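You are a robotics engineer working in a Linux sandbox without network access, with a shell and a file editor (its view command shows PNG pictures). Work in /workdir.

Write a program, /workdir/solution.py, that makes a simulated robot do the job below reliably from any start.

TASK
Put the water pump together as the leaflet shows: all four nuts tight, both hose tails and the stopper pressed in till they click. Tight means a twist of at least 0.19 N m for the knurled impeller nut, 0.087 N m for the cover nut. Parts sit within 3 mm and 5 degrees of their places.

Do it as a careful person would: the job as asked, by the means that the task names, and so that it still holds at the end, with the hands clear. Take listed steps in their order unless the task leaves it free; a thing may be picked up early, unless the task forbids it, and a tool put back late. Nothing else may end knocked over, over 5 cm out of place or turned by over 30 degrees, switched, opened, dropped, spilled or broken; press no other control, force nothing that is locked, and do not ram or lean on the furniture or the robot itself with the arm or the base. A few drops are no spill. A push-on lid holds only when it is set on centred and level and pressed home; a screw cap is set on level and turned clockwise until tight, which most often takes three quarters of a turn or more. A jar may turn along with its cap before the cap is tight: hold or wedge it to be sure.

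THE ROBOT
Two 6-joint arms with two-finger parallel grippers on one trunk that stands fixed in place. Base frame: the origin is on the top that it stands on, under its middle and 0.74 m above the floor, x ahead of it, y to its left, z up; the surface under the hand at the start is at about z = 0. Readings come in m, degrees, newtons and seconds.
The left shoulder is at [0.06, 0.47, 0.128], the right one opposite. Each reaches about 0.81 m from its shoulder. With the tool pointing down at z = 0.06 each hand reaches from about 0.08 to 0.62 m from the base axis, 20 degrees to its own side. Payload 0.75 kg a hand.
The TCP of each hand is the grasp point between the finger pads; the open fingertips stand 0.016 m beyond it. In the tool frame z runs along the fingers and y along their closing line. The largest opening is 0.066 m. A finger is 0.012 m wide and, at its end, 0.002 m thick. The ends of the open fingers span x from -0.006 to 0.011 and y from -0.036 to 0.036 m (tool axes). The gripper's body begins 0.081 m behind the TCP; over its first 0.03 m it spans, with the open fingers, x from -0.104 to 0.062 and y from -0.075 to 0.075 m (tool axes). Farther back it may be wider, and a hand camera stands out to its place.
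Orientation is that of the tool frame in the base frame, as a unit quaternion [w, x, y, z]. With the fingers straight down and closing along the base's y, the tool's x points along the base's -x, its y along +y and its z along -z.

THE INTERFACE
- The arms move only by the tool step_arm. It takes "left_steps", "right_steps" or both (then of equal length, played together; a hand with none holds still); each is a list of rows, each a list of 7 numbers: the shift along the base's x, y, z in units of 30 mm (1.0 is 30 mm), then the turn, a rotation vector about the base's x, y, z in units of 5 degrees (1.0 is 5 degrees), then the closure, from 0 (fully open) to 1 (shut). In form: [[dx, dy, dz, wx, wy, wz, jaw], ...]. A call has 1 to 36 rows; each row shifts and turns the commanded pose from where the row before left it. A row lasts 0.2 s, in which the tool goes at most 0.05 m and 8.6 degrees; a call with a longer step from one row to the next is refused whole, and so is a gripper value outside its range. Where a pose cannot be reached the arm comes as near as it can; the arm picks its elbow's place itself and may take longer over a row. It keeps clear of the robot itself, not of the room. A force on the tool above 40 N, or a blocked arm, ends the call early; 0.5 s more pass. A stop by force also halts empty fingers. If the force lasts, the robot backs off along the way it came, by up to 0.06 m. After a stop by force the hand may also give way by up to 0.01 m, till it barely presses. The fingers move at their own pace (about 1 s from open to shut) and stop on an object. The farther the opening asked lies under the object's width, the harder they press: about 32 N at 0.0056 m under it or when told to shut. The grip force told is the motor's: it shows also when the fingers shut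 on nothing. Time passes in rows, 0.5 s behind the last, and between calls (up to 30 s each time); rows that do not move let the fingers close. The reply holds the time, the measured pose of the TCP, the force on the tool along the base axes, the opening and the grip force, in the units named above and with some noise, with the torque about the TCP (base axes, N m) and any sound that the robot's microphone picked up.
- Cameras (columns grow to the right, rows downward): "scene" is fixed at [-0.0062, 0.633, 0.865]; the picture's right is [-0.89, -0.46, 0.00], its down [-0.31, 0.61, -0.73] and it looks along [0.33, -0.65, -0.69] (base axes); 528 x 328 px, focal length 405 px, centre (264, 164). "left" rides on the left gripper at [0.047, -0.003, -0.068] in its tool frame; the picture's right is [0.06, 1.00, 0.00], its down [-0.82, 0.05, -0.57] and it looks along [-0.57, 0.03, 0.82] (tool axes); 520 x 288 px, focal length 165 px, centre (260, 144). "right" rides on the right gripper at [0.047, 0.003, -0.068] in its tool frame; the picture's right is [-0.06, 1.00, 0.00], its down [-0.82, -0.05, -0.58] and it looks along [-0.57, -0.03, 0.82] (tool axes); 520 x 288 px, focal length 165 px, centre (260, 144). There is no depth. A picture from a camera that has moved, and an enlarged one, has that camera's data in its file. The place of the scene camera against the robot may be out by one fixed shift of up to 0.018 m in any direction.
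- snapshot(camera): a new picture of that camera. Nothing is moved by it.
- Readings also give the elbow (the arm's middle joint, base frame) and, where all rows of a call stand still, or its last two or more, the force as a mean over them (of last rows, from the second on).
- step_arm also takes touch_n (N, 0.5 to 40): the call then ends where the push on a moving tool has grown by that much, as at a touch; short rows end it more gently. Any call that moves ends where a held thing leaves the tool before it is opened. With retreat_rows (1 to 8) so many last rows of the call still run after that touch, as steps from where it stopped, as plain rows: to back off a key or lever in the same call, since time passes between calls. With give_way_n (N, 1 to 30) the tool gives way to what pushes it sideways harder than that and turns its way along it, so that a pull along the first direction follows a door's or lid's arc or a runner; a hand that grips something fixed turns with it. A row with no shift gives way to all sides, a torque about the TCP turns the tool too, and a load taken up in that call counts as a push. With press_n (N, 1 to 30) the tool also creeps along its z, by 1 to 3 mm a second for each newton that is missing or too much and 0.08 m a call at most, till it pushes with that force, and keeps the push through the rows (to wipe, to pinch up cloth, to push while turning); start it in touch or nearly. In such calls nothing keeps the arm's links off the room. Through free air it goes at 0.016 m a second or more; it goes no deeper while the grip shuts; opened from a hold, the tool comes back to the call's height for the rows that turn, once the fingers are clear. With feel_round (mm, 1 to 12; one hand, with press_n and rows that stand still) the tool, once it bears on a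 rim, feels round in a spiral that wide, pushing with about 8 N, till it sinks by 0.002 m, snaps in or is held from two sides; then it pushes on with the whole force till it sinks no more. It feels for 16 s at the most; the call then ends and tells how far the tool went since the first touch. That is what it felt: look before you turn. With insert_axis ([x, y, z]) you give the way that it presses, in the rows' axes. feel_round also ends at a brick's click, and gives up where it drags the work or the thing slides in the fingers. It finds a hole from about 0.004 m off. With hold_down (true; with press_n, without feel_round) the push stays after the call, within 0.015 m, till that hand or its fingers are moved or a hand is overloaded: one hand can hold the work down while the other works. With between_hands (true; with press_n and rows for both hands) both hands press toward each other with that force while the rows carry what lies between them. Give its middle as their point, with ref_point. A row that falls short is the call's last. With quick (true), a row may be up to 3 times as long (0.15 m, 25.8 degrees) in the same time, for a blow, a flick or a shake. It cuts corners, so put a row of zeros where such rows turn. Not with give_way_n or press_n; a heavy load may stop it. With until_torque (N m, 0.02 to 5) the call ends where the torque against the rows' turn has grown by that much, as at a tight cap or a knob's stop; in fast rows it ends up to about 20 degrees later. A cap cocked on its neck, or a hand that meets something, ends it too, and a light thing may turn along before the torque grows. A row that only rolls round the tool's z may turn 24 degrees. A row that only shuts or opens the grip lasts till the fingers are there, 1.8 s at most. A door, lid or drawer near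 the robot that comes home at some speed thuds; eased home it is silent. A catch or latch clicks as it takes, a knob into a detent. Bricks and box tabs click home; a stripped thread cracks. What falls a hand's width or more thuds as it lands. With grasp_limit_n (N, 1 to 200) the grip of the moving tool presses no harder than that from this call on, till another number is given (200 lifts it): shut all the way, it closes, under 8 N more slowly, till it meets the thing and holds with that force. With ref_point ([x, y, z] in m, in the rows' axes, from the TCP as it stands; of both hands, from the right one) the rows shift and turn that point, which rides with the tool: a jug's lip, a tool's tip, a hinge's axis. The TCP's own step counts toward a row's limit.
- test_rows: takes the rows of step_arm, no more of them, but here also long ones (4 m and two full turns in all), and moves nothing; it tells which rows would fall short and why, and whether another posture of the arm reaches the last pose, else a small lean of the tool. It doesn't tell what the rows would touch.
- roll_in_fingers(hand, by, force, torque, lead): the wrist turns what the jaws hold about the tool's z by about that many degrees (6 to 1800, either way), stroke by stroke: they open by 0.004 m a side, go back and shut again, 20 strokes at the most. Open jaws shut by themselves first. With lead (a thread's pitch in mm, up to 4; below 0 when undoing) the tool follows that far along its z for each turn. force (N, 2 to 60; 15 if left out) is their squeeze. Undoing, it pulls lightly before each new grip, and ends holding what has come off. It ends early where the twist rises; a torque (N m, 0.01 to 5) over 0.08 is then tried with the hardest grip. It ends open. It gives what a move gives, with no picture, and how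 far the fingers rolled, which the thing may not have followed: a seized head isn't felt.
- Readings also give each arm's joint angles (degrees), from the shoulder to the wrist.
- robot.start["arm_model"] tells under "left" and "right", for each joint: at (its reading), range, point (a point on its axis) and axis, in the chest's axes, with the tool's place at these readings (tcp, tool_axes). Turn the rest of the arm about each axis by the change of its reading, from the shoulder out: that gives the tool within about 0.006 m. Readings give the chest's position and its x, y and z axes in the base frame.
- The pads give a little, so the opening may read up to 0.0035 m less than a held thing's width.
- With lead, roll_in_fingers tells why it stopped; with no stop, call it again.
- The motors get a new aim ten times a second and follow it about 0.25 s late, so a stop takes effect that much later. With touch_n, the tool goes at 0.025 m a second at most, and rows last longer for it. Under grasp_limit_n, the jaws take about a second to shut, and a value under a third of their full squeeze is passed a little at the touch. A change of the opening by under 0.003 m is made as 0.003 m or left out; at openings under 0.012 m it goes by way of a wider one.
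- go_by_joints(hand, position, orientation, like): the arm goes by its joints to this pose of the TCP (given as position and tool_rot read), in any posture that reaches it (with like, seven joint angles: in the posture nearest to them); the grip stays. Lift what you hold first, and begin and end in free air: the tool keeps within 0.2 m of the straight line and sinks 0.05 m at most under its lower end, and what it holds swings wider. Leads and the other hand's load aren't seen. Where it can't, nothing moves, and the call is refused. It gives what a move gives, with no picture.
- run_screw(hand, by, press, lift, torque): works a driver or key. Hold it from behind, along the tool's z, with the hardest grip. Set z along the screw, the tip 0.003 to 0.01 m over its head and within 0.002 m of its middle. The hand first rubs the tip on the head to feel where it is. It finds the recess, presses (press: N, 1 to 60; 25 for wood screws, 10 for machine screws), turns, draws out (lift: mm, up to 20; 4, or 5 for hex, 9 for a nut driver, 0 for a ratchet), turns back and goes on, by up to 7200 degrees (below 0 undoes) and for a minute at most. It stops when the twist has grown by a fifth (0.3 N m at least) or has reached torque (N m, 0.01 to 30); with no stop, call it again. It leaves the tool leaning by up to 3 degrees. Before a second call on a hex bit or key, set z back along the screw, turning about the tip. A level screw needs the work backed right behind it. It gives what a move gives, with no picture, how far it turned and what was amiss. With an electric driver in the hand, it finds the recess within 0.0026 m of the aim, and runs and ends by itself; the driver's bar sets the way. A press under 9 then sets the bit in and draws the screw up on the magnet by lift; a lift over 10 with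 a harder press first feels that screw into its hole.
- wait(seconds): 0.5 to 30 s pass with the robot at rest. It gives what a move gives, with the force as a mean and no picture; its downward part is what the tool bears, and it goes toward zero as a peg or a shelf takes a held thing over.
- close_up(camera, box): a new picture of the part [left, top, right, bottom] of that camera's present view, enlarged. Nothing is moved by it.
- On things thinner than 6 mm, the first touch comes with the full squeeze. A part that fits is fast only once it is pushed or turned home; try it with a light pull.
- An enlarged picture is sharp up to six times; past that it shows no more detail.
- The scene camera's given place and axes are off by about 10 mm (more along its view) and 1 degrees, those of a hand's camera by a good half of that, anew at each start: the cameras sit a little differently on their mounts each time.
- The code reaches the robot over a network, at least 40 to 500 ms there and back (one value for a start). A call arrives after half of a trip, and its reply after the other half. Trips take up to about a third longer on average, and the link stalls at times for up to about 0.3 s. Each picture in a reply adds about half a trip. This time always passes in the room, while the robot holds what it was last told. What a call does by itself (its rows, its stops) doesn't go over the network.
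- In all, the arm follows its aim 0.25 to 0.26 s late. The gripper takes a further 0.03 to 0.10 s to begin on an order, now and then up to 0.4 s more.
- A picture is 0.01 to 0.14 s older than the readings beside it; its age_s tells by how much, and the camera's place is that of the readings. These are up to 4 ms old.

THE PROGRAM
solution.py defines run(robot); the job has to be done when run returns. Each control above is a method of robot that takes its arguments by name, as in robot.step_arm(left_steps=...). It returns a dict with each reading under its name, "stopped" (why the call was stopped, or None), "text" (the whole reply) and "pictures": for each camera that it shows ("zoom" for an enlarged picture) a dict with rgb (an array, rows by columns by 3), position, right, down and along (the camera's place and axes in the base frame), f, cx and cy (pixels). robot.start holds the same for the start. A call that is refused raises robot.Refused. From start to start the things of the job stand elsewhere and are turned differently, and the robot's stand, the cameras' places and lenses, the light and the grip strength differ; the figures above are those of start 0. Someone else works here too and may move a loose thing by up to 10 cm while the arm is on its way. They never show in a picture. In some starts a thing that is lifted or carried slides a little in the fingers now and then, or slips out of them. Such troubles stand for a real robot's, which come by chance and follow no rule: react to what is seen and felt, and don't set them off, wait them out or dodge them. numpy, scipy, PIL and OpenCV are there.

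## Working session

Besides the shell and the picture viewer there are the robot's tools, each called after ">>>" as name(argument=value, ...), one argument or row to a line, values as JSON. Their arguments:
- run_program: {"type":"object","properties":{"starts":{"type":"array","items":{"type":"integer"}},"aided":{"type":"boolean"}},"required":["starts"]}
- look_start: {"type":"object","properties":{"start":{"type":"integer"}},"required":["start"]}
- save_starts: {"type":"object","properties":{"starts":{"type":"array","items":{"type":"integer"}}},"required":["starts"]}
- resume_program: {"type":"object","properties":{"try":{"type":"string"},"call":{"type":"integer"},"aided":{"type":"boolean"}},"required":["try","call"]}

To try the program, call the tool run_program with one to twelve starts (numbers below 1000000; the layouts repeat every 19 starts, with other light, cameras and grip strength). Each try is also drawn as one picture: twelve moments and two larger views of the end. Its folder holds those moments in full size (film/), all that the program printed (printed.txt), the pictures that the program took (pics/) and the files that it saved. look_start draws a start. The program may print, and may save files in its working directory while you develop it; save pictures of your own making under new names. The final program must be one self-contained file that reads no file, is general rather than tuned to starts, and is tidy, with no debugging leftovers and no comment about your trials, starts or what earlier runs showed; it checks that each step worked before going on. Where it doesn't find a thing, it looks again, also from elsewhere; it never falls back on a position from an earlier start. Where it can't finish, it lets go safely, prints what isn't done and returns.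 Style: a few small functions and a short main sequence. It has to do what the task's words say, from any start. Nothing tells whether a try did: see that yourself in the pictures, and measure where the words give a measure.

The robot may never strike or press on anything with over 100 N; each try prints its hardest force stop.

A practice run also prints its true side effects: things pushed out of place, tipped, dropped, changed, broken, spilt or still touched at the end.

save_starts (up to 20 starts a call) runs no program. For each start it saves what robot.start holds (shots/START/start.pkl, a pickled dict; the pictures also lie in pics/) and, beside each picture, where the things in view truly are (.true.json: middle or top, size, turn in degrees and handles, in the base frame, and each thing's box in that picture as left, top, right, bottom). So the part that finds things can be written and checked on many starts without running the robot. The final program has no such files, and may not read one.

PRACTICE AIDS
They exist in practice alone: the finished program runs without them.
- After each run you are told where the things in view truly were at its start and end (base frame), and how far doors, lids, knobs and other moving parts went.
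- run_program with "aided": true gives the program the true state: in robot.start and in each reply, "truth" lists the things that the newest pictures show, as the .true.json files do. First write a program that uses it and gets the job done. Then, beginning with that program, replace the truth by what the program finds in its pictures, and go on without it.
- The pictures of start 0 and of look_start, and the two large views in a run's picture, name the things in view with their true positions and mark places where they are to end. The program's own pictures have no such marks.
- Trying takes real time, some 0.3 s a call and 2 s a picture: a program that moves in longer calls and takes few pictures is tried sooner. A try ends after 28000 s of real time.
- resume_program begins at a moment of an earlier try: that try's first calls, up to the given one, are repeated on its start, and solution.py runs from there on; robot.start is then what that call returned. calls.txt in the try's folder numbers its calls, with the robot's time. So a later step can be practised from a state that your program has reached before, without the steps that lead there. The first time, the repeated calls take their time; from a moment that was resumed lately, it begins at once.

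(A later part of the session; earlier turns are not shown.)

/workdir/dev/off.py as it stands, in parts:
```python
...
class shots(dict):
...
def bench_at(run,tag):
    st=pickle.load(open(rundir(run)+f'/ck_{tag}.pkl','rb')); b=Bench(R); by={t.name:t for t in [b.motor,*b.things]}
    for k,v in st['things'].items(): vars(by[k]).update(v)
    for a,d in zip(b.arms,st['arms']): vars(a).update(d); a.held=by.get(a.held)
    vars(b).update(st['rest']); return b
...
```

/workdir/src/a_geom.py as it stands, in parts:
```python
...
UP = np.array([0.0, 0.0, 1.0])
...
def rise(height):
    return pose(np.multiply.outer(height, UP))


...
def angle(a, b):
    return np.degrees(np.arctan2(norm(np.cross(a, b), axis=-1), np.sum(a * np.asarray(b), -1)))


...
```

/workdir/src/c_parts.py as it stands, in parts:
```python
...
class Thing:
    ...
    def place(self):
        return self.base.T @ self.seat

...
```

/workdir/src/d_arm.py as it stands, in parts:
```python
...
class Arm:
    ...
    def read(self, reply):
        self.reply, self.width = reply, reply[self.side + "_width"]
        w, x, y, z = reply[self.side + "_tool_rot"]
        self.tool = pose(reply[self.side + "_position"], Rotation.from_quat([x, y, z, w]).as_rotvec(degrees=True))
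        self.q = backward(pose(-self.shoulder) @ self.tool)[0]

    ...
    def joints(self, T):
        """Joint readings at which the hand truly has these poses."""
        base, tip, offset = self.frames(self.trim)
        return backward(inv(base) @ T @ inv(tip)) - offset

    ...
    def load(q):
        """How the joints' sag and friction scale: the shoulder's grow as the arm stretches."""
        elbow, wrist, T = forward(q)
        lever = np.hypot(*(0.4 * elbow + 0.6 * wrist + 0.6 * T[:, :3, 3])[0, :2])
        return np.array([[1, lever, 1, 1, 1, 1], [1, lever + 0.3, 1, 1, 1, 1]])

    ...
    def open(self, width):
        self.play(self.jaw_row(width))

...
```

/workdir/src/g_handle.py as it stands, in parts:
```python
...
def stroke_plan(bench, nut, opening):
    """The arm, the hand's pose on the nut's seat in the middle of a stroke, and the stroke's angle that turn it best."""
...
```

```bash
cd /workdir && cat dev/harness.py dev/build.py dev/tr dev/pics.py dev/off.py dev/sub.py; ls runs | tail -20; df -h . | tail -1
```

```text
np.set_printoptions(precision=1,suppress=True,linewidth=200)
cv2.setNumThreads(1)
TN={'motor':'pump motor','ceramic ring':'ceramic seal ring','shaft seal':'sprung shaft seal','impeller':'brass impeller','impeller nut':'knurled impeller nut','gasket':'pump gasket','cover':'pump cover','cover nut':'cover nut','black hose tail':'black hose tail','orange hose tail':'orange hose tail','stopper':'priming stopper','strainer':'inlet strainer'}
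class D: n=0; t=0; depth=0; trace=[]; calls=[]; shots=[]; view=None; truth=[]; bench=None; stat={}; t0=time.time(); fails=[]; used=[]; sounds=[]
def LOG(*a): D.trace.append('%4d %s%s'%(D.n,' '*D.depth,' '.join(str(x) for x in a)))
class Counted:
    def __init__(s,r,start): s.r=r; s.start=start; s.Refused=r.Refused
    def __getattr__(s,k):
        f=getattr(s.r,k)
        def call(**kw):
            D.n+=1; out=f(**kw); D.t=out.get('t',D.t)
            if out.get('stopped'): LOG('STOP',k,out['stopped'])
            if k=='close_up': D.truth=out.get('truth') or []
            else:
                side='left' if 'left_steps' in kw or kw.get('hand')=='left' else 'right'
                D.calls.append((D.n,D.t,side,*[out[side+'_'+x] for x in('position','tool_rot','force','torque','width')]))
                ex=[l for l in out['text'].split('\n') if l.strip() and not l.startswith(('left_','right_','chest','t:','truth','left joints','right joints','stopped'))]
                if ex and k!='go_by_joints': LOG('TEXT',' / '.join(ex)[:200],[x for x in out if not x.startswith(('left','right','chest')) and x not in('t','text','pictures','stopped','truth')])
            return out
        return call
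SHAPES={id(v):k for k,v in list(globals().items()) if isinstance(v,Shape)}
_view=Arm.view
def view_(s,*a):
    v=_view(s,*a); v.rec=dict(n=D.n,side=s.side,jpg=cv2.imencode('.jpg',v.rgb[...,::-1],[cv2.IMWRITE_JPEG_QUALITY,90])[1],f=v.f,cx=v.centre[0]+.5,cy=v.centre[1]+.5,T=v.T,q=v.q,hand=s.hand,fingers=v.fingers,fits={},truth=[{k:t[k] for k in('name','centre','yaw','tilt')} for t in D.truth if 'centre' in t],tag='')
    D.shots.append(v.rec); D.view=v; return v
Arm.view=view_
_fit=fit
def fit(views,shape,*a,**k):
    T,s=_fit(views,shape,*a,**k); r=views[0].rec; nm=SHAPES.get(id(shape))
    if nm and s>=r['fits'].get(nm,(0,0))[1]: r['fits'][nm]=(T,s); r['screens']=[(SHAPES[id(x)],y) for x,y in views[0].screens]
    return T,s
def true_off(th,T):
    c=[t for t in D.truth if t['name']==TN[th.name.rstrip('123 ')]]
    if not c or th.name=='motor': return ''
    m=carry(T,th.shape.middle); t=min(c,key=lambda t:norm(m-t['centre'])); return 'true%s tilt %d/%d'%(np.round((t['centre']-m)*1e3).astype(int),t['tilt'],angle(T[:3,2],UP))
def show(x):
    if isinstance(x,Thing): return x.name
    if isinstance(x,Arm): return x.side[0]
    if isinstance(x,(float,np.floating)): return '%.3g'%x
    if isinstance(x,(int,bool,np.bool_)): return str(x)
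    if isinstance(x,np.ndarray) and x.shape==(3,): return str(x*(1e3 if 0<np.abs(x).max()<.7 and x[2]!=0 else 1))
    return ''
def wrap(name,after=None,block=False,owner=None):
    f=getattr(owner,name) if owner else globals().get(name)
    if not f: return
    def g(*a,**k):
        head=name+' '+' '.join(filter(None,map(show,a))); D.stat[name]=D.stat.get(name,0)+1
        if block: LOG(head); D.depth+=1
        n0=len(D.calls)
        try: r=f(*a,**k)
        except Exception as e:
            if not hasattr(e,'seen'):
                e.seen=1; LOG('!!',name,repr(e)); D.fails.append(f'{D.n}:{name}')
                if not isinstance(e,Failed): LOG(traceback.format_exc()[-900:])
            raise
        finally: D.depth-=block
        D.used=D.calls[n0:]
        if after:
            t=after(r,*a)
            if t is not None: LOG('=' if block else head,t)
        return r
    setattr(owner,name,g) if owner else globals().update({name:g})
def _sight(r,b,a,th,*x):
    D.view.rec['tag']=f'{th.name} {r[1]:.2f}'; return f'{r[1]:.2f} {gap(th.T,r[0])[:5]} {true_off(th,r[0])}'
def _seat(r,b,a,th,*x):
    s=max(f[1] for f in D.view.rec['fits'].values()); D.view.rec['tag']=f'seat {th.name} {s:.2f}'; return f'{s:.2f} {gap(th.place,th.T)[:5]} {true_off(th,th.T)}'
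def _rec(r,v,th,blob):
    if r[0]<.3: return
    v.rec['tag']+=f' {th.name[:9]} {r[0]:.2f}'; return f'{r[0]:.2f} {carry(r[1],th.shape.middle)*1e3} {true_off(th,r[1])}'
def _plan(w,b,th,*x): return f"{w.arm.side} lean {angle((th.T@w.grip)[:3,2],-UP):.0f}/{angle(((th.place if w.spot is None else w.spot)@w.grip)[:3,2],-UP):.0f} tip {w.grip[:3,3]*1e3} open {w.opening*1e3:.0f}{' slew'*(not np.allclose(w.approach,w.grip))}{'' if w.spot is None else ' RELAY %s'%(w.spot[:3,3]*1e3)}"
wrap('sight',_sight); wrap('height_over_seat',_seat); wrap('recognise',_rec); wrap('plan',_plan)
wrap('probe',lambda r,b,a,th,s:f'{r} {gap(th.place,a.hand@a.hold)[:5]-[0,0,th.entry,0,0]} F{a.force}')
wrap('arrive',lambda r,*a:f'{r[:5]} x{len(D.used)}',owner=Arm); wrap('shut',lambda r,a,*x:'%.1f'%(a.width*1e3),owner=Arm)
wrap('touch_down',lambda r,a,*x:' '.join('%.1f/%.0f'%(c[3][2]*1e3,c[5][2]) for c in D.used))
wrap('tighten',lambda r,a,*x:f'{r} '+' '.join('%d'%round(100*c[6][2]) for c in D.used)[-260:],True)
wrap('press',lambda r,*x:f'{r} '+' '.join('%.1f/%.0f'%(c[3][2]*1e3,c[5][2]) for c in D.used[-14:]),True)
wrap('screw',lambda r,*x:r,True); wrap('sight_motor',lambda r,*x:'%.2f'%r[1])
wrap('get_bearings',lambda r,b:f"motor {b.motor.T[:3,3]*1e3} yaw {bearing(b.motor.T[:2,0]):.1f} leaflet {carry(inv(b.site),b.leaflet[0][:3,3])*1e3} {b.leaflet[2][1]:.3f} trims {b.arms[0].trim} {b.arms[1].trim}",True)
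wrap('note_clutter',lambda r,b,*x:f"balls {len(b.balls)} board {np.array(b.board[1])*1e3} {np.array(b.board[2])*1e3} scores {[round(float(t.score),2) for t in b.things]}")
for _n in 'pick put_on set_down secure sweep examine come_clear line_up release inspect calibrate'.split(): wrap(_n,None,True)
for _n in 'locate check_hold find_again fetch stroke_plan take_view find_leaflet find_motor'.split(): wrap(_n)
wrap('travel',owner=Bench); wrap('line',owner=Arm); wrap('play',owner=Arm); wrap('learn_lens',owner=Arm)
def checkpoint(b,tag):
    A=[{k:(v.name if isinstance(v,Thing) else v) for k,v in vars(a).items() if k not in('robot','reply')} for a in b.arms]
    st=dict(n=D.n,arms=A,things={t.name:{k:getattr(t,k) for k in('T','mounted','score')} for t in [b.motor,*b.things]},
            rest={k:v for k,v in vars(b).items() if k not in('arms','motor','things')},rng=RNG.bit_generator.state)
    st['rest']['ground']=st['rest']['ground'][::8].astype(np.float32)
    pickle.dump(st,open(f'ck_{tag}.pkl','wb')); LOG('CK',tag,'t',D.t,'real',int(time.time()-D.t0)); dump(False)
def restore(b,st):
    by={t.name:t for t in [b.motor,*b.things]}
    for k,v in st['things'].items(): vars(by[k]).update(v)
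    for a,d in zip(b.arms,st['arms']): vars(a).update(d); a.held=by.get(a.held)
    vars(b).update(st['rest']); D.n=st['n']; RNG.bit_generator.state=st['rng']
def dump(all=True):
    open('trace.txt','w').write('\n'.join(D.trace)+'\n')
    if all:
        for i in range(0,len(D.shots),400): pickle.dump(D.shots[i:i+400],open(f'shots{i//400}.pkl','wb'))
        pickle.dump(D.calls,open('log.pkl','wb'))
_install,_bearings,_sweep,_clutter,_run=install,get_bearings,sweep,note_clutter,run
SUMMARY=[]; SKIP=set(); UNTIL=99
def get_bearings(b):
    D.bench=b
    if CK: restore(b,CK); SKIP.update(t.name for t in b.things if t.mounted); D.skip=1
    else: _bearings(b); checkpoint(b,'cal')
def sweep(b,*a,**k):
    if getattr(D,'skip',0) and b.board: return None
    return _sweep(b,*a,**k)
def note_clutter(b,views):
    D.skip=0
    if views is not None: _clutter(b,views)
def install(b,th,*a):
    i=b.things.index(th)
    if th.name in SKIP or i>UNTIL: return
    checkpoint(b,str(i)); LOG('####',th.name); D.stat.clear(); D.fails.clear()
    try: _install(b,th,*a)
    finally: SUMMARY.append(f"{i}:"+''.join(f"{c}{D.stat[k]}" for c,k in zip('kpPs',('pick','probe','press','screw')) if D.stat.get(k,0)>(c=='k'))+(f'!{len(D.fails)}'*bool(D.fails)))
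def run(robot):
    try: _run(Counted(robot,START0 if CK else robot.start))
    except Exception: LOG(traceback.format_exc()); print(traceback.format_exc()[-400:])
    print(' '.join(SUMMARY),'real',int(time.time()-D.t0)); LOG('SUMMARY',*SUMMARY); dump()
# usage: build.py final | build.py dev [ck.pkl|-] [extra.py]
import sys,glob,base64,zlib,pickle
src=''.join(open(f).read() for f in sorted(glob.glob('/workdir/src/*.py')))
if sys.argv[1]=='dev':
    ck='None'
    if len(sys.argv)>2 and sys.argv[2]!='-':
        raw=open(sys.argv[2],'rb').read(); ck='pickle.loads(zlib.decompress(base64.b64decode(%r)))'%base64.b64encode(zlib.compress(raw)); print('resume at call',pickle.loads(raw)['n'])
    src+=open('/workdir/dev/start0.py').read()+'\nCK=%s\n'%ck+open('/workdir/dev/harness.py').read()
    for f in sys.argv[3:]: src+=open(f).read() if f.endswith('.py') else f+'\n'
compile(src,'solution.py','exec'); open('/workdir/solution.py','w').write(src); print(len(src.splitlines()),'lines')
#!/bin/bash
# tr run from to [grep -v pattern]
d=$(ls -d /workdir/runs/$1 2>/dev/null || ls -d /workdir/runs/*_start$1 | tail -1)
awk -v a=$2 -v b=$3 '($1+0>=a && $1+0<=b){f=1} ($1+0>b){f=0} f' $d/trace.txt | grep -Ev "${4:-^$}" | sed -E 's/ +/ /g; s/\[ /[/g; s/\. / /g; s/\.\]/]/g; s/-0 /0 /g; s/ \]/]/g' | cut -c1-${W:-170}
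# usage: pics.py run cols scale n1 n2 ... (a-b ranges); suffix r = raw
import sys
exec(open('/workdir/dev/off.py').read())
S=shots(sys.argv[1]); ims=[]
for a in sys.argv[4:]:
    raw=a.endswith('r'); a=a.rstrip('r'); lo,hi=map(int,a.split('-')) if '-' in a else (int(a),int(a))
    for n in S:
        if lo<=n<=hi:
            v=S[n]; F=sorted(v.rec['fits'].items(),key=lambda f:-f[1][1])[:1]
            ims.append(label(draw(v,[] if raw else [(globals()[k],T) for k,(T,s) in F]),f"{n} {v.rec['side'][0]} {v.rec['tag']}"))
sheet(ims,int(sys.argv[2]),sc=float(sys.argv[3])); print(len(ims))
import glob
for f in sorted(glob.glob('/workdir/src/*.py')): exec(open(f).read())
exec(open('/workdir/dev/tools.py').read())
def rundir(run): return sorted(glob.glob(f'/workdir/runs/{run}') or glob.glob(f'/workdir/runs/*_start{run}'))[-1]
class shots(dict):
    def __init__(self,run):
        for f in sorted(glob.glob(rundir(run)+'/shots?.pkl')): self.update({s['n']:s for s in pickle.load(open(f,'rb'))})
    def __getitem__(self,n):
        s=dict(self.get(n)); s['rgb']=cv2.imdecode(s['jpg'],1)[...,::-1].copy(); v=View(s,s['T'],s['fingers']); v.rec=s; v.screens=[(globals()[k],T) for k,T in s.get('screens',[])]; return v
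exec(open('/workdir/dev/start0.py').read()); np.set_printoptions(precision=2,suppress=True,linewidth=170)
class R: start=START0
def bench_at(run,tag):
    st=pickle.load(open(rundir(run)+f'/ck_{tag}.pkl','rb')); b=Bench(R); by={t.name:t for t in [b.motor,*b.things]}
    for k,v in st['things'].items(): vars(by[k]).update(v)
    for a,d in zip(b.arms,st['arms']): vars(a).update(d); a.held=by.get(a.held)
    vars(b).update(st['rest']); return b
def ck(run,tag): return pickle.load(open(f'/workdir/runs/{run}/ck_{tag}.pkl','rb'))
def survey_data(run):
    d=pickle.load(open(f'/workdir/runs/{run}/survey.pkl','rb')); V=[]
    for o in d['views']:
        o['rgb']=cv2.imdecode(o['jpg'],1); v=View(o,o['T'],o['fingers']); v.kind=o['kind']; v.truth=o.get('truth'); v.of=o.get('of'); v.side=o['side']; v.run=run; V.append(v)
    return d,V
RUNS=[f'042_start{i}' for i in range(20,32) if i!=27]
import glob
def sub(a,b,n=1):
    hits=[f for f in sorted(glob.glob('/workdir/src/*.py')) if a in open(f).read()]
    assert len(hits)==1,(hits,a[:80])
    s=open(hits[0]).read(); assert n==0 or s.count(a)==n,(s.count(a),a[:80]); open(hits[0],'w').write(s.replace(a,b))
037_start0
038_start0
039_start0
040_start0
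041_start0
042_start20
042_start21
042_start22
042_start23
042_start24
042_start25
042_start26
042_start27
042_start28
042_start29
042_start30
042_start31
043_start0
043_start4
043_start6
/dev/vda        252G  2.5G   79G   4% /
```

```bash
cd /workdir && grep -n "####\|CK" runs/043_start4/trace.txt; grep -n "####\|CK" runs/043_start6/trace.txt; dev/tr 6 0 420 | head -150
```

```text
11:  52 CK cal t 114.1 real 142
86: 157 CK 0 t 328.4 real 443
87: 157 #### ceramic ring
125: 208 CK 1 t 422.2 real 604
126: 208 #### shaft seal
379: 751 CK 2 t 1416.6 real 2152
380: 751 #### impeller
405: 786 CK 3 t 1479.6 real 2264
406: 786 #### impeller nut
11:  54 CK cal t 132.8 real 161
99: 181 CK 0 t 398.7 real 535
100: 181 #### ceramic ring
121: 218 CK 1 t 485.6 real 667
122: 218 #### shaft seal
195: 369 CK 2 t 795.2 real 1116
196: 369 #### impeller
222: 411 CK 3 t 895.6 real 1249
223: 411 #### impeller nut
 0 get_bearings 
 16 sight_motor 0.84
 16 calibrate l
 18 sight_motor 0.84
 20 sight_motor 0.89
 31 calibrate r
 34 sight_motor 0.77
 36 sight_motor 0.79
 38 sight_motor 0.85
 54 = motor [281.8 -0.5 137] yaw 0.2 leaflet [220.1 96.8 12] 0.209 trims [1 -0.4 0.2 -2.8 -0.6 0.6 0.1 0.1 -0.1 0.2 -1.6 0.3 1.1 -0.7] [-0.1 0.2 0 0.6 -0.9 1.1 0.2 -0.1 0
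 54 CK cal t 132.8 real 161
 54 sweep 
 57 examine [199 -317 20] 7.49e+03 0
 61 recognise cover 0.80 [208.3 -317.7 46.6] true[-2 1 -1] tilt 0/0
 61 examine [162.7 -500.2 20] 320 0
 61 !! take_view Failed('there is no place to look from')
 61 examine [164.9 -434.7 20] 235 0
 61 !! take_view Failed('there is no place to look from')
 61 examine [132.8 -226.3 20] 189 0
 63 recognise strainer 0.39 [136.3 -218.8 14.4] true[41 225 14] tilt 0/84
 63 recognise black hose tail 0.05 [126.9 -209.3 10.9] true[2 135 2] tilt 90/94
 63 recognise cover nut 1 0.59 [126.2 -215.5 4] true[-1 0 1] tilt 90/91
 63 recognise impeller nut 0.43 [131.8 -216.6 12.3] true[156 580 0] tilt 90/93
 63 recognise shaft seal 0.20 [131.5 -218.2 13] true[100 411 6] tilt 0/86
 63 recognise ceramic ring 0.12 [125.4 -217.1 15.6] true[304 381 0] tilt 0/90
 63 examine [109.9 -373.6 20] 76.6 0
 63 !! take_view Failed('there is no place to look from')
 65 examine [-106.5 -271.4 20] 278 0
 67 examine [155.5 -422.4 20] 251 0
 67 !! take_view Failed('there is no place to look from')
 69 examine [364.9 -334.3 20] 213 0
 71 recognise cover nut 2 0.59 [363.6 -334 15.6] true[-2 0 1] tilt 90/89
 71 recognise strainer 0.19 [371.6 -339.1 15.8] true[-195 345 12] tilt 0/75
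 71 recognise black hose tail 0.04 [371.9 -336.6 23.8] true[-243 263 -11] tilt 90/3
 71 recognise impeller nut 0.47 [360.5 -337.5 13.6] true[-72 701 -2] tilt 90/103
 71 recognise shaft seal 0.28 [365.7 -335.1 12.1] true[-135 528 7] tilt 0/76
 71 recognise ceramic ring 0.09 [359 -338 15.4] true[70 502 1] tilt 0/74
 73 examine [451.2 -287.8 20] 441 0
 79 examine [133.7 -81.9 20] 589 0
 81 recognise strainer 0.41 [136.8 -83 26.2] true[40 89 2] tilt 0/84
 81 recognise black hose tail 0.56 [130.2 -75.7 12.6] true[-1 2 0] tilt 90/91
 81 recognise impeller nut 0.29 [133.1 -63.1 13.6] true[155 426 -2] tilt 90/90
 81 recognise shaft seal 0.24 [133.1 -62.2 25] true[98 255 -6] tilt 0/90
 81 recognise ceramic ring 0.16 [132.6 -63.1 14.2] true[296 227 2] tilt 0/89
 81 examine [246.9 -125.6 20] 455 0
 83 recognise orange hose tail 0.02 [240.2 -131.1 25.1] true[135 235 1] tilt 90/88
 83 recognise stopper 0.73 [248.6 -125.2 20] true[-2 1 -1] tilt 90/90
 83 recognise impeller 0.01 [238.3 -128.4 18.7] true[-99 241 -3] tilt 19/1
 91 examine [453.4 -217.2 20] 1.41e+03 0
 95 recognise black hose tail 0.14 [451.8 -184.8 36.8] true[-323 111 -24] tilt 90/1
 95 recognise strainer 0.27 [455.2 -173.3 23.7] true[-278 179 4] tilt 0/90
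 95 examine [0.7 -0.2 0] 118 0
 101 examine [125.3 94 20] 310 0
 108 examine [180.3 13.4 20] 581 0
 111 recognise cover nut 3 0.25 [186.1 1.5 17.7] true[91 157 -1] tilt 90/89
 111 recognise black hose tail 0.03 [178.1 5.8 36.7] true[-49 -80 -24] tilt 90/2
 111 recognise strainer 0.58 [179.4 5 27.4] true[-2 1 1] tilt 0/0
 111 recognise impeller nut 0.25 [185.3 -4.6 23.2] true[103 368 -11] tilt 90/92
 111 recognise shaft seal 0.19 [184.3 -0.1 24.8] true[47 193 -6] tilt 0/90
 111 recognise ceramic ring 0.16 [185 -2.6 26.8] true[244 167 -11] tilt 0/86
 116 examine [142.8 84.4 20] 327 0
 121 recognise orange hose tail 0.11 [143.7 113.4 8.2] true[231 -9 18] tilt 90/92
 121 recognise impeller 0.48 [140 112.3 17] true[-1 1 -1] tilt 19/9
 131 examine [375.8 100.4 20] 411 0
 133 recognise impeller 0.03 [387.4 117.4 19.7] true[-248 -4 -4] tilt 19/3
 133 recognise orange hose tail 0.74 [377.5 103.6 25.4] true[-3 0 1] tilt 90/89
 133 examine [279.1 158.9 20] 182 0
 135 recognise cover nut 3 0.54 [278.7 158.3 15.6] true[-2 1 1] tilt 90/90
 135 recognise strainer 0.15 [284.2 152.3 23.2] true[-107 -146 5] tilt 0/95
 135 recognise black hose tail 0.02 [281.6 161.3 37.1] true[-153 -235 -24] tilt 90/1
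 135 recognise impeller nut 0.15 [275.8 164.2 24.8] true[12 199 -13] tilt 90/90
 135 recognise shaft seal 0.10 [281.9 158.3 22.7] true[-51 35 -4] tilt 0/90
 135 recognise ceramic ring 0.05 [283.2 162.9 27.2] true[146 1 -11] tilt 0/89
 143 examine [234.7 184.5 20] 162 0
 147 recognise cover nut 3 0.22 [234.2 194.1 17.8] true[43 -35 -1] tilt 90/85
 147 recognise strainer 0.21 [233.8 197.4 27.7] true[-57 -191 0] tilt 0/2
 147 recognise black hose tail 0.05 [231.4 201.3 37.3] true[-102 -275 -24] tilt 90/1
 147 recognise impeller nut 0.64 [233.4 190.5 13] true[55 173 -1] tilt 90/2
 147 recognise shaft seal 0.64 [232.9 192.3 18.6] true[-2 1 0] tilt 0/0
 147 recognise ceramic ring 0.40 [233.6 189.4 10.6] true[195 -25 5] tilt 0/3
 151 examine [429.3 163.9 20] 815 0
 153 recognise shaft seal 0.36 [429.2 166.3 24.8] true[-198 27 -6] tilt 0/1
 153 recognise strainer 0.26 [428.7 167.9 28.4] true[-252 -162 0] tilt 0/2
 153 recognise black hose tail 0.05 [427.5 171.6 37.8] true[-298 -246 -25] tilt 90/0
 153 recognise impeller nut 0.60 [430.2 165.1 20.2] true[-142 198 -8] tilt 90/0
 153 recognise ceramic ring 0.74 [431.3 163.7 16.2] true[-2 0 0] tilt 0/0
 163 examine [320.5 217.7 20] 1.92e+03 0
 167 recognise gasket 0.91 [351.8 244.7 25.6] true[-2 0 0] tilt 0/0
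 177 examine [94.9 369 20] 128 0
 177 !! take_view Failed('there is no place to look from')
 179 examine [288.1 362.5 20] 300 0
 181 recognise ceramic ring 0.16 [287.2 362.3 16.1] true[142 -198 0] tilt 0/90
 181 recognise shaft seal 0.29 [287.6 357.1 13.6] true[-57 -164 5] tilt 0/74
 181 recognise cover nut 3 0.38 [292.2 357.8 7.8] true[-15 -199 9] tilt 90/74
 181 recognise strainer 0.36 [295.6 367.2 16.4] true[-119 -361 12] tilt 0/105
 181 recognise black hose tail 0.12 [286.2 364.3 26] true[-157 -438 -13] tilt 90/10
 181 recognise impeller nut 0.69 [288.9 362.7 14.4] true[-1 0 -2] tilt 90/89
 181 note_clutter balls 87 board [142.1 0.1 0] [272.5 350.2 12] scores [0.74, 0.64, 0.48, 0.69, 0.91, 0.8, 0.59, 0.59, 0.54, 0.73, 0.56, 0.74, 0.58]
 181 CK 0 t 398.7 real 535
 181 #### ceramic ring
 181 plan ceramic ring 0 left lean 15/15 tip [0.5 0 5.1] open 42
 181 pick ceramic ring
 184 sight l ceramic ring 24 0.87 [0.6 0.3 0.1 -0.1 0] true[-3 0 0] tilt 0/0
 186 sight l ceramic ring 24 0.82 [0.1 -0.1 0 0 0.3] true[-3 0 0] tilt 0/0
 191 arrive l [-0.2 -0.6 -0.6 -0.1 0] x5
 192 shut l 200 26.4
 194 sight l ceramic ring 24 0.80 [0.3 0.7 -0.1 0.1 -0.2] true[-2 0 0] tilt 1/0
 194 put_on l ceramic ring
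 194 line_up l ceramic ring
 197 sight l ceramic ring 24 0.80 [0 -0.1 -0.1 -0.1 0.1] true[-2 1 1] tilt 0/0
 198 sight l motor 24 0.89 [0 -0.4 -0.3 0.1 0] 
 205 arrive l 0.3 1.8 [0.4 0 -0.8 0.1 0] x7
 208 touch_down l 4.75 205.2/4 200.8/-2 198.2/-2
 209 sight l ceramic ring 24 0.74 [0 0.1 0.1 0.1 0] true[-3 2 1] tilt 1/1
 209 probe l ceramic ring [-0.1 0.1 0] True [-0.1 -0.8 -6.3 1.1 0.4] F[-3.7 8.3 -2.1]
 211 release l
 214 secure ceramic ring
 214 inspect ceramic ring
 217 sight r motor 24 0.77 [-0.1 0.3 -0.1 -0.2 0.2] 
 218 height_over_seat r ceramic ring 0.85 [0 0.9 -0.4 -0.1 0.1] true[-2 0 0] tilt 0/0
 218 CK 1 t 485.6 real 667
 218 #### shaft seal
 218 plan shaft seal 0 left lean 15/15 tip [1 0 5.1] open 36
 218 pick shaft seal
 222 sight l shaft seal 24 0.75 [0.1 0.5 -0.1 1 0.1] true[-2 0 0] tilt 0/0
 224 sight l shaft seal 24 0.76 [0.2 0 0.2 -0.1 0] true[-2 0 0] tilt 0/0
 226 arrive l [0.2 0.3 -0.2 0 0.1] x2
 227 shut l 200 22.8
 229 sight l shaft seal 24 0.78 [0 0 -0.3 -0.1 -0.1] true[-2 1 1] tilt 0/0
 229 put_on l shaft seal
 229 line_up l shaft seal
 232 sight l shaft seal 24 0.76 [0.1 -0.1 -0.1 -0.2 -0.2] true[-2 1 1] tilt 1/0
 233 sight l motor 24 0.86 [0.2 -0.3 0.3 0.2 0] 
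 239 arrive l 0.3 1.8 [0.1 -0.4 -1.9 0.1 0.1] x6
 242 touch_down l 5.95 202.2/-3 201.9/3 196.5/-3
 243 sight l shaft seal 24 0.78 [0 0 0 0.1 0] true[-2 0 0] tilt 2/1
 243 probe l shaft seal [-0.1 0.1 0] True [0.1 -0.5 -7.7 1.4 0.7] F[-5 9.9 -2.9]
 244 release l
 247 secure shaft seal
 247 inspect shaft seal
 250 sight r motor 24 0.83 [-0.1 0.2 0.1 -0.1 0] 
 251 height_over_seat r shaft seal 0.72 [-0.3 0.9 25.2 0.6 0.3] true[-2 1 1] tilt 0/0
 251 press shaft seal
 255 sight r motor 24 0.86 [0.1 0.4 -0.1 0.1 0] 
 256 height_over_seat r shaft seal 0.70 [-0.1 0.2 25.2 -0.6 0.3] true[-2 1 1] tilt 0/0
 259 arrive r [0.1 0 -0.5 0.1 0.1] x3
 267 = True 204.7/-4 240.8/-8 229.3/8 203.7/-2 205.7/-5 206.3/-6 202.6/7 201.7/9 200.2/11 196.2/16 196.1/14 194.4/27 194.2/32 238.1/-8
 267 inspect shaft seal
 270 sight r motor 24 0.86 [0 0 0.3 -0.1 0.1] 
 271 height_over_seat r shaft seal 0.40 [0.2 -0.1 17.4 -0.5 -0.5] true[-2 0 0] tilt 7/0
```

View /workdir/start0/pics/000_scene.png

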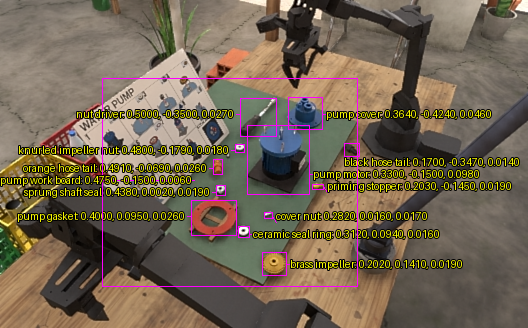

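```bash
cd /workdir && dev/tr 6 268 520 'sight|recognise' | head -90
```

```text
 271 height_over_seat r shaft seal 0.40 [0.2 -0.1 17.4 -0.5 -0.5] true[-2 0 0] tilt 7/0
 271 press shaft seal
 276 height_over_seat r shaft seal 0.69 [0 0 17.4 -4.7 -0.6] true[-2 0 0] tilt 7/4
 277 arrive r [0.4 -0.3 -0.2 0 -0.1] x1
 289 = False 224.8/8 198.3/-2 194.6/7 194.4/9 194.3/12 190.9/22 187.1/23 184.3/22 181.6/21 178.4/22 176.6/27 176.5/30 176.5/26 226.7/-9
 289 inspect shaft seal
 293 height_over_seat r shaft seal 0.72 [0.5 0.4 0 -0.7 -2] true[-2 1 0] tilt 2/1
 293 press shaft seal
 298 height_over_seat r shaft seal 0.68 [0.4 0.2 0.2 -1.9 -1.2] true[-2 1 0] tilt 2/2
 301 arrive r [-0.6 -0.1 1.3 0.3 0.1] x3
 307 = False 220.1/-2 214.7/-9 207.1/7 178.8/0 179.2/4 180.1/-3 177.5/6 177.4/9 177.3/10 177.2/22 177.2/16 212.8/-9
 307 inspect shaft seal
 311 height_over_seat r shaft seal 0.70 [0.5 0.4 -0.2 -0.5 -1.2] true[-2 1 0] tilt 1/1
 311 press shaft seal
 316 height_over_seat r shaft seal 0.70 [0.4 0.4 0.2 -1.4 -0.7] true[-2 1 0] tilt 1/1
 320 arrive r [0.3 -0.1 -0.6 -0.1 -0.1] x4
 326 = True 221.3/2 217.6/-8 208.0/9 181.1/0 181.5/-2 182.2/-6 182.2/0 177.3/7 177.2/9 177.3/12 177.2/28 177.2/32 211.3/-8
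 326 !! secure Failed('the shaft seal does not go home')
 326 come_clear l
 328 come_clear r
 331 secure shaft seal
 331 inspect shaft seal
 335 height_over_seat r shaft seal 0.71 [0.3 0.4 -0.2 -0.2 -0.7] true[-2 1 0] tilt 0/0
 335 press shaft seal
 340 height_over_seat r shaft seal 0.71 [0.3 0.3 0 -1 -0.3] true[-2 1 0] tilt 0/0
 342 arrive r [0.3 -0.6 -1 -0.1 0.3] x2
 347 = False 222.5/-3 214.9/4 208.3/8 180.5/-3 182.1/0 177.2/5 177.1/9 177.1/12 177.1/29 211.8/-9
 347 inspect shaft seal
 351 height_over_seat r shaft seal 0.72 [0.4 0.4 -0.3 -0.3 -0.7] true[-2 1 0] tilt 0/0
 351 press shaft seal
 356 height_over_seat r shaft seal 0.69 [0.3 0.3 0.1 -1.1 -0.5] true[-2 1 0] tilt 0/1
 359 arrive r [0.3 0 0.8 0 0.2] x3
 365 = True 222.5/1 214.4/4 207.5/8 181.4/4 180.3/4 180.5/3 177.1/7 177.0/9 177.0/12 177.0/25 177.0/33 209.5/-8
 365 inspect shaft seal
 369 height_over_seat r shaft seal 0.72 [0.5 0.4 -0.2 -0.4 -1.1] true[-2 1 0] tilt 0/1
 369 CK 2 t 795.2 real 1116
 369 #### impeller
 369 plan impeller 0 left lean 9/15 tip [1 0 1.6] open 69
 369 pick impeller
 381 arrive l [-0.2 0.2 0.4 0.3 -0.1] x3
 382 shut l 200 55.5
 385 put_on l impeller
 385 line_up l impeller
 398 arrive l 0.3 1.8 [0.1 -0.2 -0.9 -0.1 -0.1] x8
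 400 touch_down l 4.92 200.4/3 194.2/-5
 402 probe l impeller [-0.1 0.1 0] True [0.3 -0.5 -5.5 1.3 0.3] F[-5.4 10.6 -5.1]
 404 release l
 407 secure impeller
 407 inspect impeller
 411 height_over_seat r impeller 0.50 [0 0.8 -1.6 0.4 -0.2] true[-2 0 2] tilt 0/0
 411 CK 3 t 895.6 real 1249
 411 #### impeller nut
 411 plan impeller nut 0 left lean 45/45 tip [-2.8 0 5.2] open 38 RELAY [188.2 135.1 12]
 411 pick impeller nut
 419 arrive l [-0.9 -0.2 -0.7 0.1 0.2] x2
 420 shut l 200 23.1
 422 set_down l
 424 arrive l [-1.8 -2 1.6 0.3 -0.4] x1
 426 touch_down l 3.4 32.5/2 32.3/10
 426 release l
 429 plan impeller nut 0 left lean 15/15 tip [1 0 4.1] open 38
 429 pick impeller nut
 440 arrive l [-0.6 -0.1 0.2 0 -0.2] x6
 441 shut l 200 24.6
 443 put_on l impeller nut
 443 line_up l impeller nut
 453 arrive l 0.3 1.8 [-0.2 -0.4 -0.2 -0.1 0] x6
 455 touch_down l 4.16 201.0/0 200.9/15
 456 probe l impeller nut [-0.1 0.1 0] True [-0.5 0.9 -2.3 -0.1 -0.2] F[0.6 0 15]
 456 release l
 459 secure impeller nut
 459 inspect impeller nut
 463 height_over_seat r impeller nut 0.78 [-0.5 -1.3 7.7 0.4 0.1] true[-2 2 -1] tilt 0/0
 463 screw impeller nut
 466 !! line Failed('the right arm does not reach')
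 466 come_clear l
 468 come_clear r
 470 secure impeller nut
 470 inspect impeller nut
 474 height_over_seat r impeller nut 0.80 [-0.8 0.2 8.4 -0.1 -0.1] true[-1 0 -2] tilt 0/0
 474 screw impeller nut
 477 !! line Failed('the right arm does not reach')
 477 come_clear l
 479 come_clear r
 481 !! line Failed('the right arm does not reach')
 481 secure impeller nut
 481 inspect impeller nut
 485 height_over_seat r impeller nut 0.79 [-0.8 0.2 8.5 -0.1 -0.2] true[-1 0 -2] tilt 0/0
 485 screw impeller nut
 488 !! line Failed('the right arm does not reach')
```

```bash
cd /workdir && cat > /tmp/t.py <<'E'
exec(open('/workdir/dev/off.py').read())
for r in ('6','4'):
    b=bench_at(r,'3'); nut=b.things[3]
    arm,mid,stroke=stroke_plan(b,nut,nut.width+.005)
    print(arm.side,stroke,arm.shoulder,angle(mid[:3,2],-UP))
    for h in (0,.03,.05): print(arm.joints(nut.place@rise(h)@mid))
E
OMP_NUM_THREADS=1 python3 /tmp/t.py; python3 - <<'E'
import pickle
s=pickle.load(open('/workdir/shots/0/start.pkl','rb'))
print(s['arm_model']['left'])
E
```

```text
right 64 [ 0.06 -0.47  0.13] 7.016709298534876e-15
[[ 64.52  46.9   32.42  -0.25 101.21 121.31]]
[[ 64.51  50.07  20.81  -0.24 109.65 121.35]]
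[[ 64.51  58.74  -0.02  -0.2  121.82 121.43]]
left 64 [0.06 0.47 0.13] 5.0
[[-58.7   47.89  30.78  -3.65  96.78 121.11]]
[[-58.7   51.67  17.97  -3.66 105.81 121.08]]
[[-58.71  58.8    0.24  -3.67 116.4  121.05]]
{'at': [0.2, -19.23, 0.0, 90.74, -0.08, 108.95, -0.02], 'range': [[-175.0, 175.0], [-104.0, 70.0], [0.0, 0.0], [2.0, 178.0], [-175.0, 175.0], [-105.0, 126.0], [-175.0, 175.0]], 'point': [[0.06, 0.47, -0.048], [0.06, 0.47, 0.0], [0.06, 0.47, 0.0], [0.0174, 0.4701, 0.3029], [0.2071, 0.4695, 0.3663], [0.3019, 0.4692, 0.398], [0.3011, 0.4693, 0.2933]], 'axis': [[0.0, 0.0, -1.0], [0.0035, 1.0, 0.0], [0.0, 0.0, 0.0], [0.0035, 1.0, 0.0], [-0.9484, 0.0033, -0.3171], [0.003, 1.0, 0.0014], [0.0081, -0.0014, 1.0]], 'slides': [False, False, False, False, False, False, False], 'tcp': [0.3004, 0.4694, 0.1983], 'tool_axes': [[-1.0, 0.0026, 0.0073], [0.0026, 1.0, 0.0014], [-0.0073, 0.0014, -1.0]]}
```

```bash
cd /workdir && W=130 dev/tr 0 55 300 ' 0\.[0-3][0-9] \[' | head -100
```

```text
 57 = motor [328.5 -147.5 137] yaw 0.5 leaflet [220.7 134.4 12] 0.260 trims [-0.1 -0.5 -0.3 0.5 0.9 0.8 -0.2 -0.7 0.2 0.3 -2.8 0.2
 57 CK cal t 149.3 real 181
 57 sweep 
 62 examine [163.1 -511 20] 272 0
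 62 !! take_view Failed('there is no place to look from')
 62 examine [116 -561.9 20] 242 0
 62 !! take_view Failed('there is no place to look from')
 62 examine [162.7 -438.1 20] 209 0
 62 !! take_view Failed('there is no place to look from')
 62 examine [186.6 -359.1 20] 184 0
 66 recognise black hose tail 0.62 [171 -346.8 13.1] true[-1 0 1] tilt 90/90
 68 examine [332.2 -447.4 20] 1.47e+03 0
 70 recognise cover nut 1 0.54 [351 -431.9 17.3] true[71 194 0] tilt 90/94
 70 recognise impeller nut 0.68 [354.9 -435.6 25.3] true[125 257 -7] tilt 0/88
 70 examine [401 -456.6 20] 991 0
 74 recognise cover 0.47 [365.6 -421.8 46.9] true[-2 -2 -1] tilt 0/1
 76 examine [113.1 -377.3 20] 118 0
 76 !! take_view Failed('there is no place to look from')
 80 examine [163.2 -471.8 20] 598 0
 80 !! take_view Failed('there is no place to look from')
 86 examine [163.5 -416.8 20] 85.5 0
 86 !! take_view Failed('there is no place to look from')
 88 examine [30.2 -367.8 20] 45.6 0
 88 !! take_view Failed('there is no place to look from')
 92 examine [368.5 -267.6 20] 683 0
 94 recognise strainer 0.67 [369.2 -274 27.7] true[0 -3 0] tilt 0/0
 98 examine [163.3 -490.2 20] 150 0
 98 !! take_view Failed('there is no place to look from')
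 102 examine [203 -143.9 20] 435 0
 104 recognise stopper 0.78 [201.5 -144.3 19.2] true[1 -1 0] tilt 90/89
 106 examine [419.9 -235.3 20] 215 0
 108 recognise cover nut 1 0.59 [421.9 -234.2 15.5] true[0 -4 2] tilt 90/89
 110 examine [479.7 -174.2 20] 597 0
 112 recognise impeller nut 0.62 [479 -174.9 19.1] true[1 -4 -1] tilt 0/3
 116 examine [279.3 17.7 20] 144 0
 119 recognise cover nut 2 0.68 [281.9 18.2 16.1] true[0 -2 1] tilt 90/89
 124 examine [489.8 -61.1 20] 1.04e+03 0
 126 recognise orange hose tail 0.81 [488.9 -65.2 25.7] true[2 -4 0] tilt 90/89
 126 examine [493.7 -128.4 20] 165 0
 128 recognise cover nut 3 0.53 [493.3 -128.5 15.7] true[2 -4 1] tilt 90/89
 130 examine [422.7 3.2 20] 65 0
 135 recognise impeller nut 0.55 [440.1 2.6 15.7] true[40 -182 2] tilt 0/1
 135 recognise shaft seal 0.62 [437.8 3.9 21.2] true[0 -2 -2] tilt 0/1
 135 recognise ceramic ring 0.49 [442.1 1.5 12] true[-130 92 4] tilt 0/0
 140 examine [398.2 89.8 20] 5.03e+03 0
 145 recognise gasket 0.89 [399.1 97.4 27] true[1 -2 -1] tilt 0/0
 147 examine [310.7 96.2 20] 732 0
 149 recognise impeller nut 0.58 [310.6 97.2 20.1] true[169 -276 -2] tilt 0/1
 149 recognise ceramic ring 0.72 [311.6 95.7 15.8] true[0 -2 0] tilt 0/0
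 153 examine [199.1 147 20] 2.43e+03 0
 155 recognise impeller 0.52 [202 143.3 16.3] true[0 -2 3] tilt 0/3
 265 !! take_view Failed('there is no place to look from')
 281 note_clutter balls 246 board [144.8 -0.8 0] [274.4 349.1 12] scores [0.72, 0.62, 0.52, 0.68, 0.89, 0.47, 0.59, 0.68, 0.53, 0.
 281 CK 0 t 593.8 real 798
 281 #### ceramic ring
 281 plan ceramic ring 0 right lean 15/15 tip [0.5 0 5.1] open 42
 281 pick ceramic ring
 285 sight r ceramic ring 24 0.82 [-3.5 0.9 -1.2 0.2 0.5] true[4 -3 1] tilt 0/0
 287 sight r ceramic ring 24 0.77 [-0.2 -0.3 0 -0.1 0] true[4 -2 1] tilt 0/0
 289 arrive r [-0.5 -0.3 0.7 0 0.1] x2
 290 shut r 200 28.5
 292 sight r ceramic ring 24 0.70 [-0.2 -0.4 0.1 -0.4 -0.2] true[4 -3 2] tilt 1/0
 292 put_on r ceramic ring
 292 line_up r ceramic ring
 295 sight r ceramic ring 24 0.74 [0.1 0.1 -0.2 0.7 0.1] true[1 -3 2] tilt 1/1
 296 sight r motor 24 0.84 [0.1 0.2 -0.5 0 0] 
```

```bash
cd /workdir && OMP_NUM_THREADS=1 python3 dev/pics.py 0 3 0.9 58-75r
```

```text
8
```

View /tmp/v.png

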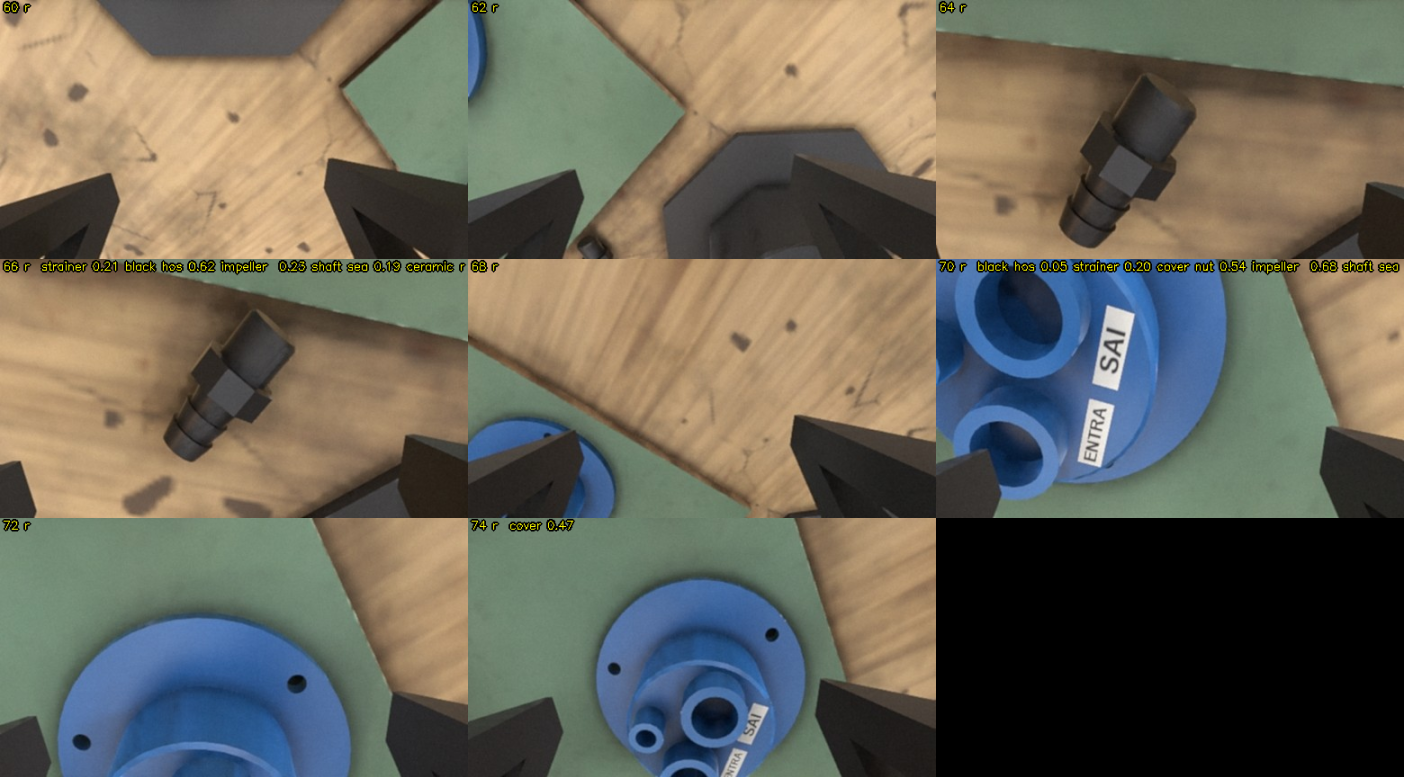

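```bash
cd /workdir && ls runs/043_start6 | head -30; OMP_NUM_THREADS=1 python3 dev/pics.py 6 3 0.8 73-77r 91-95r 83r 133r 121 147; python3 - <<'E'
exec(open('/workdir/dev/off.py').read())
S=shots('6')
for nm in('orange hose tail','priming stopper'):
    last=None
    for n in S:
        for t in S.get(n)['truth']:
            if t['name']==nm and (t['centre'],t['yaw'])!=last: print(nm,n,t['centre'],t['yaw'],t['tilt']); last=(t['centre'],t['yaw'])
E
```

```text
calls.txt
ck_0.pkl
ck_1.pkl
ck_2.pkl
ck_3.pkl
ck_cal.pkl
film
film.png
log.pkl
pics
printed.txt
shots0.pkl
solution.py
trace.txt
10
orange hose tail 4 [0.375, 0.104, 0.026] -115.0 90
orange hose tail 310 [0.371, 0.106, 0.026] 158.0 90
priming stopper 4 [0.247, -0.124, 0.019] 23.0 90
priming stopper 310 [0.246, -0.123, 0.019] 108.0 90
```

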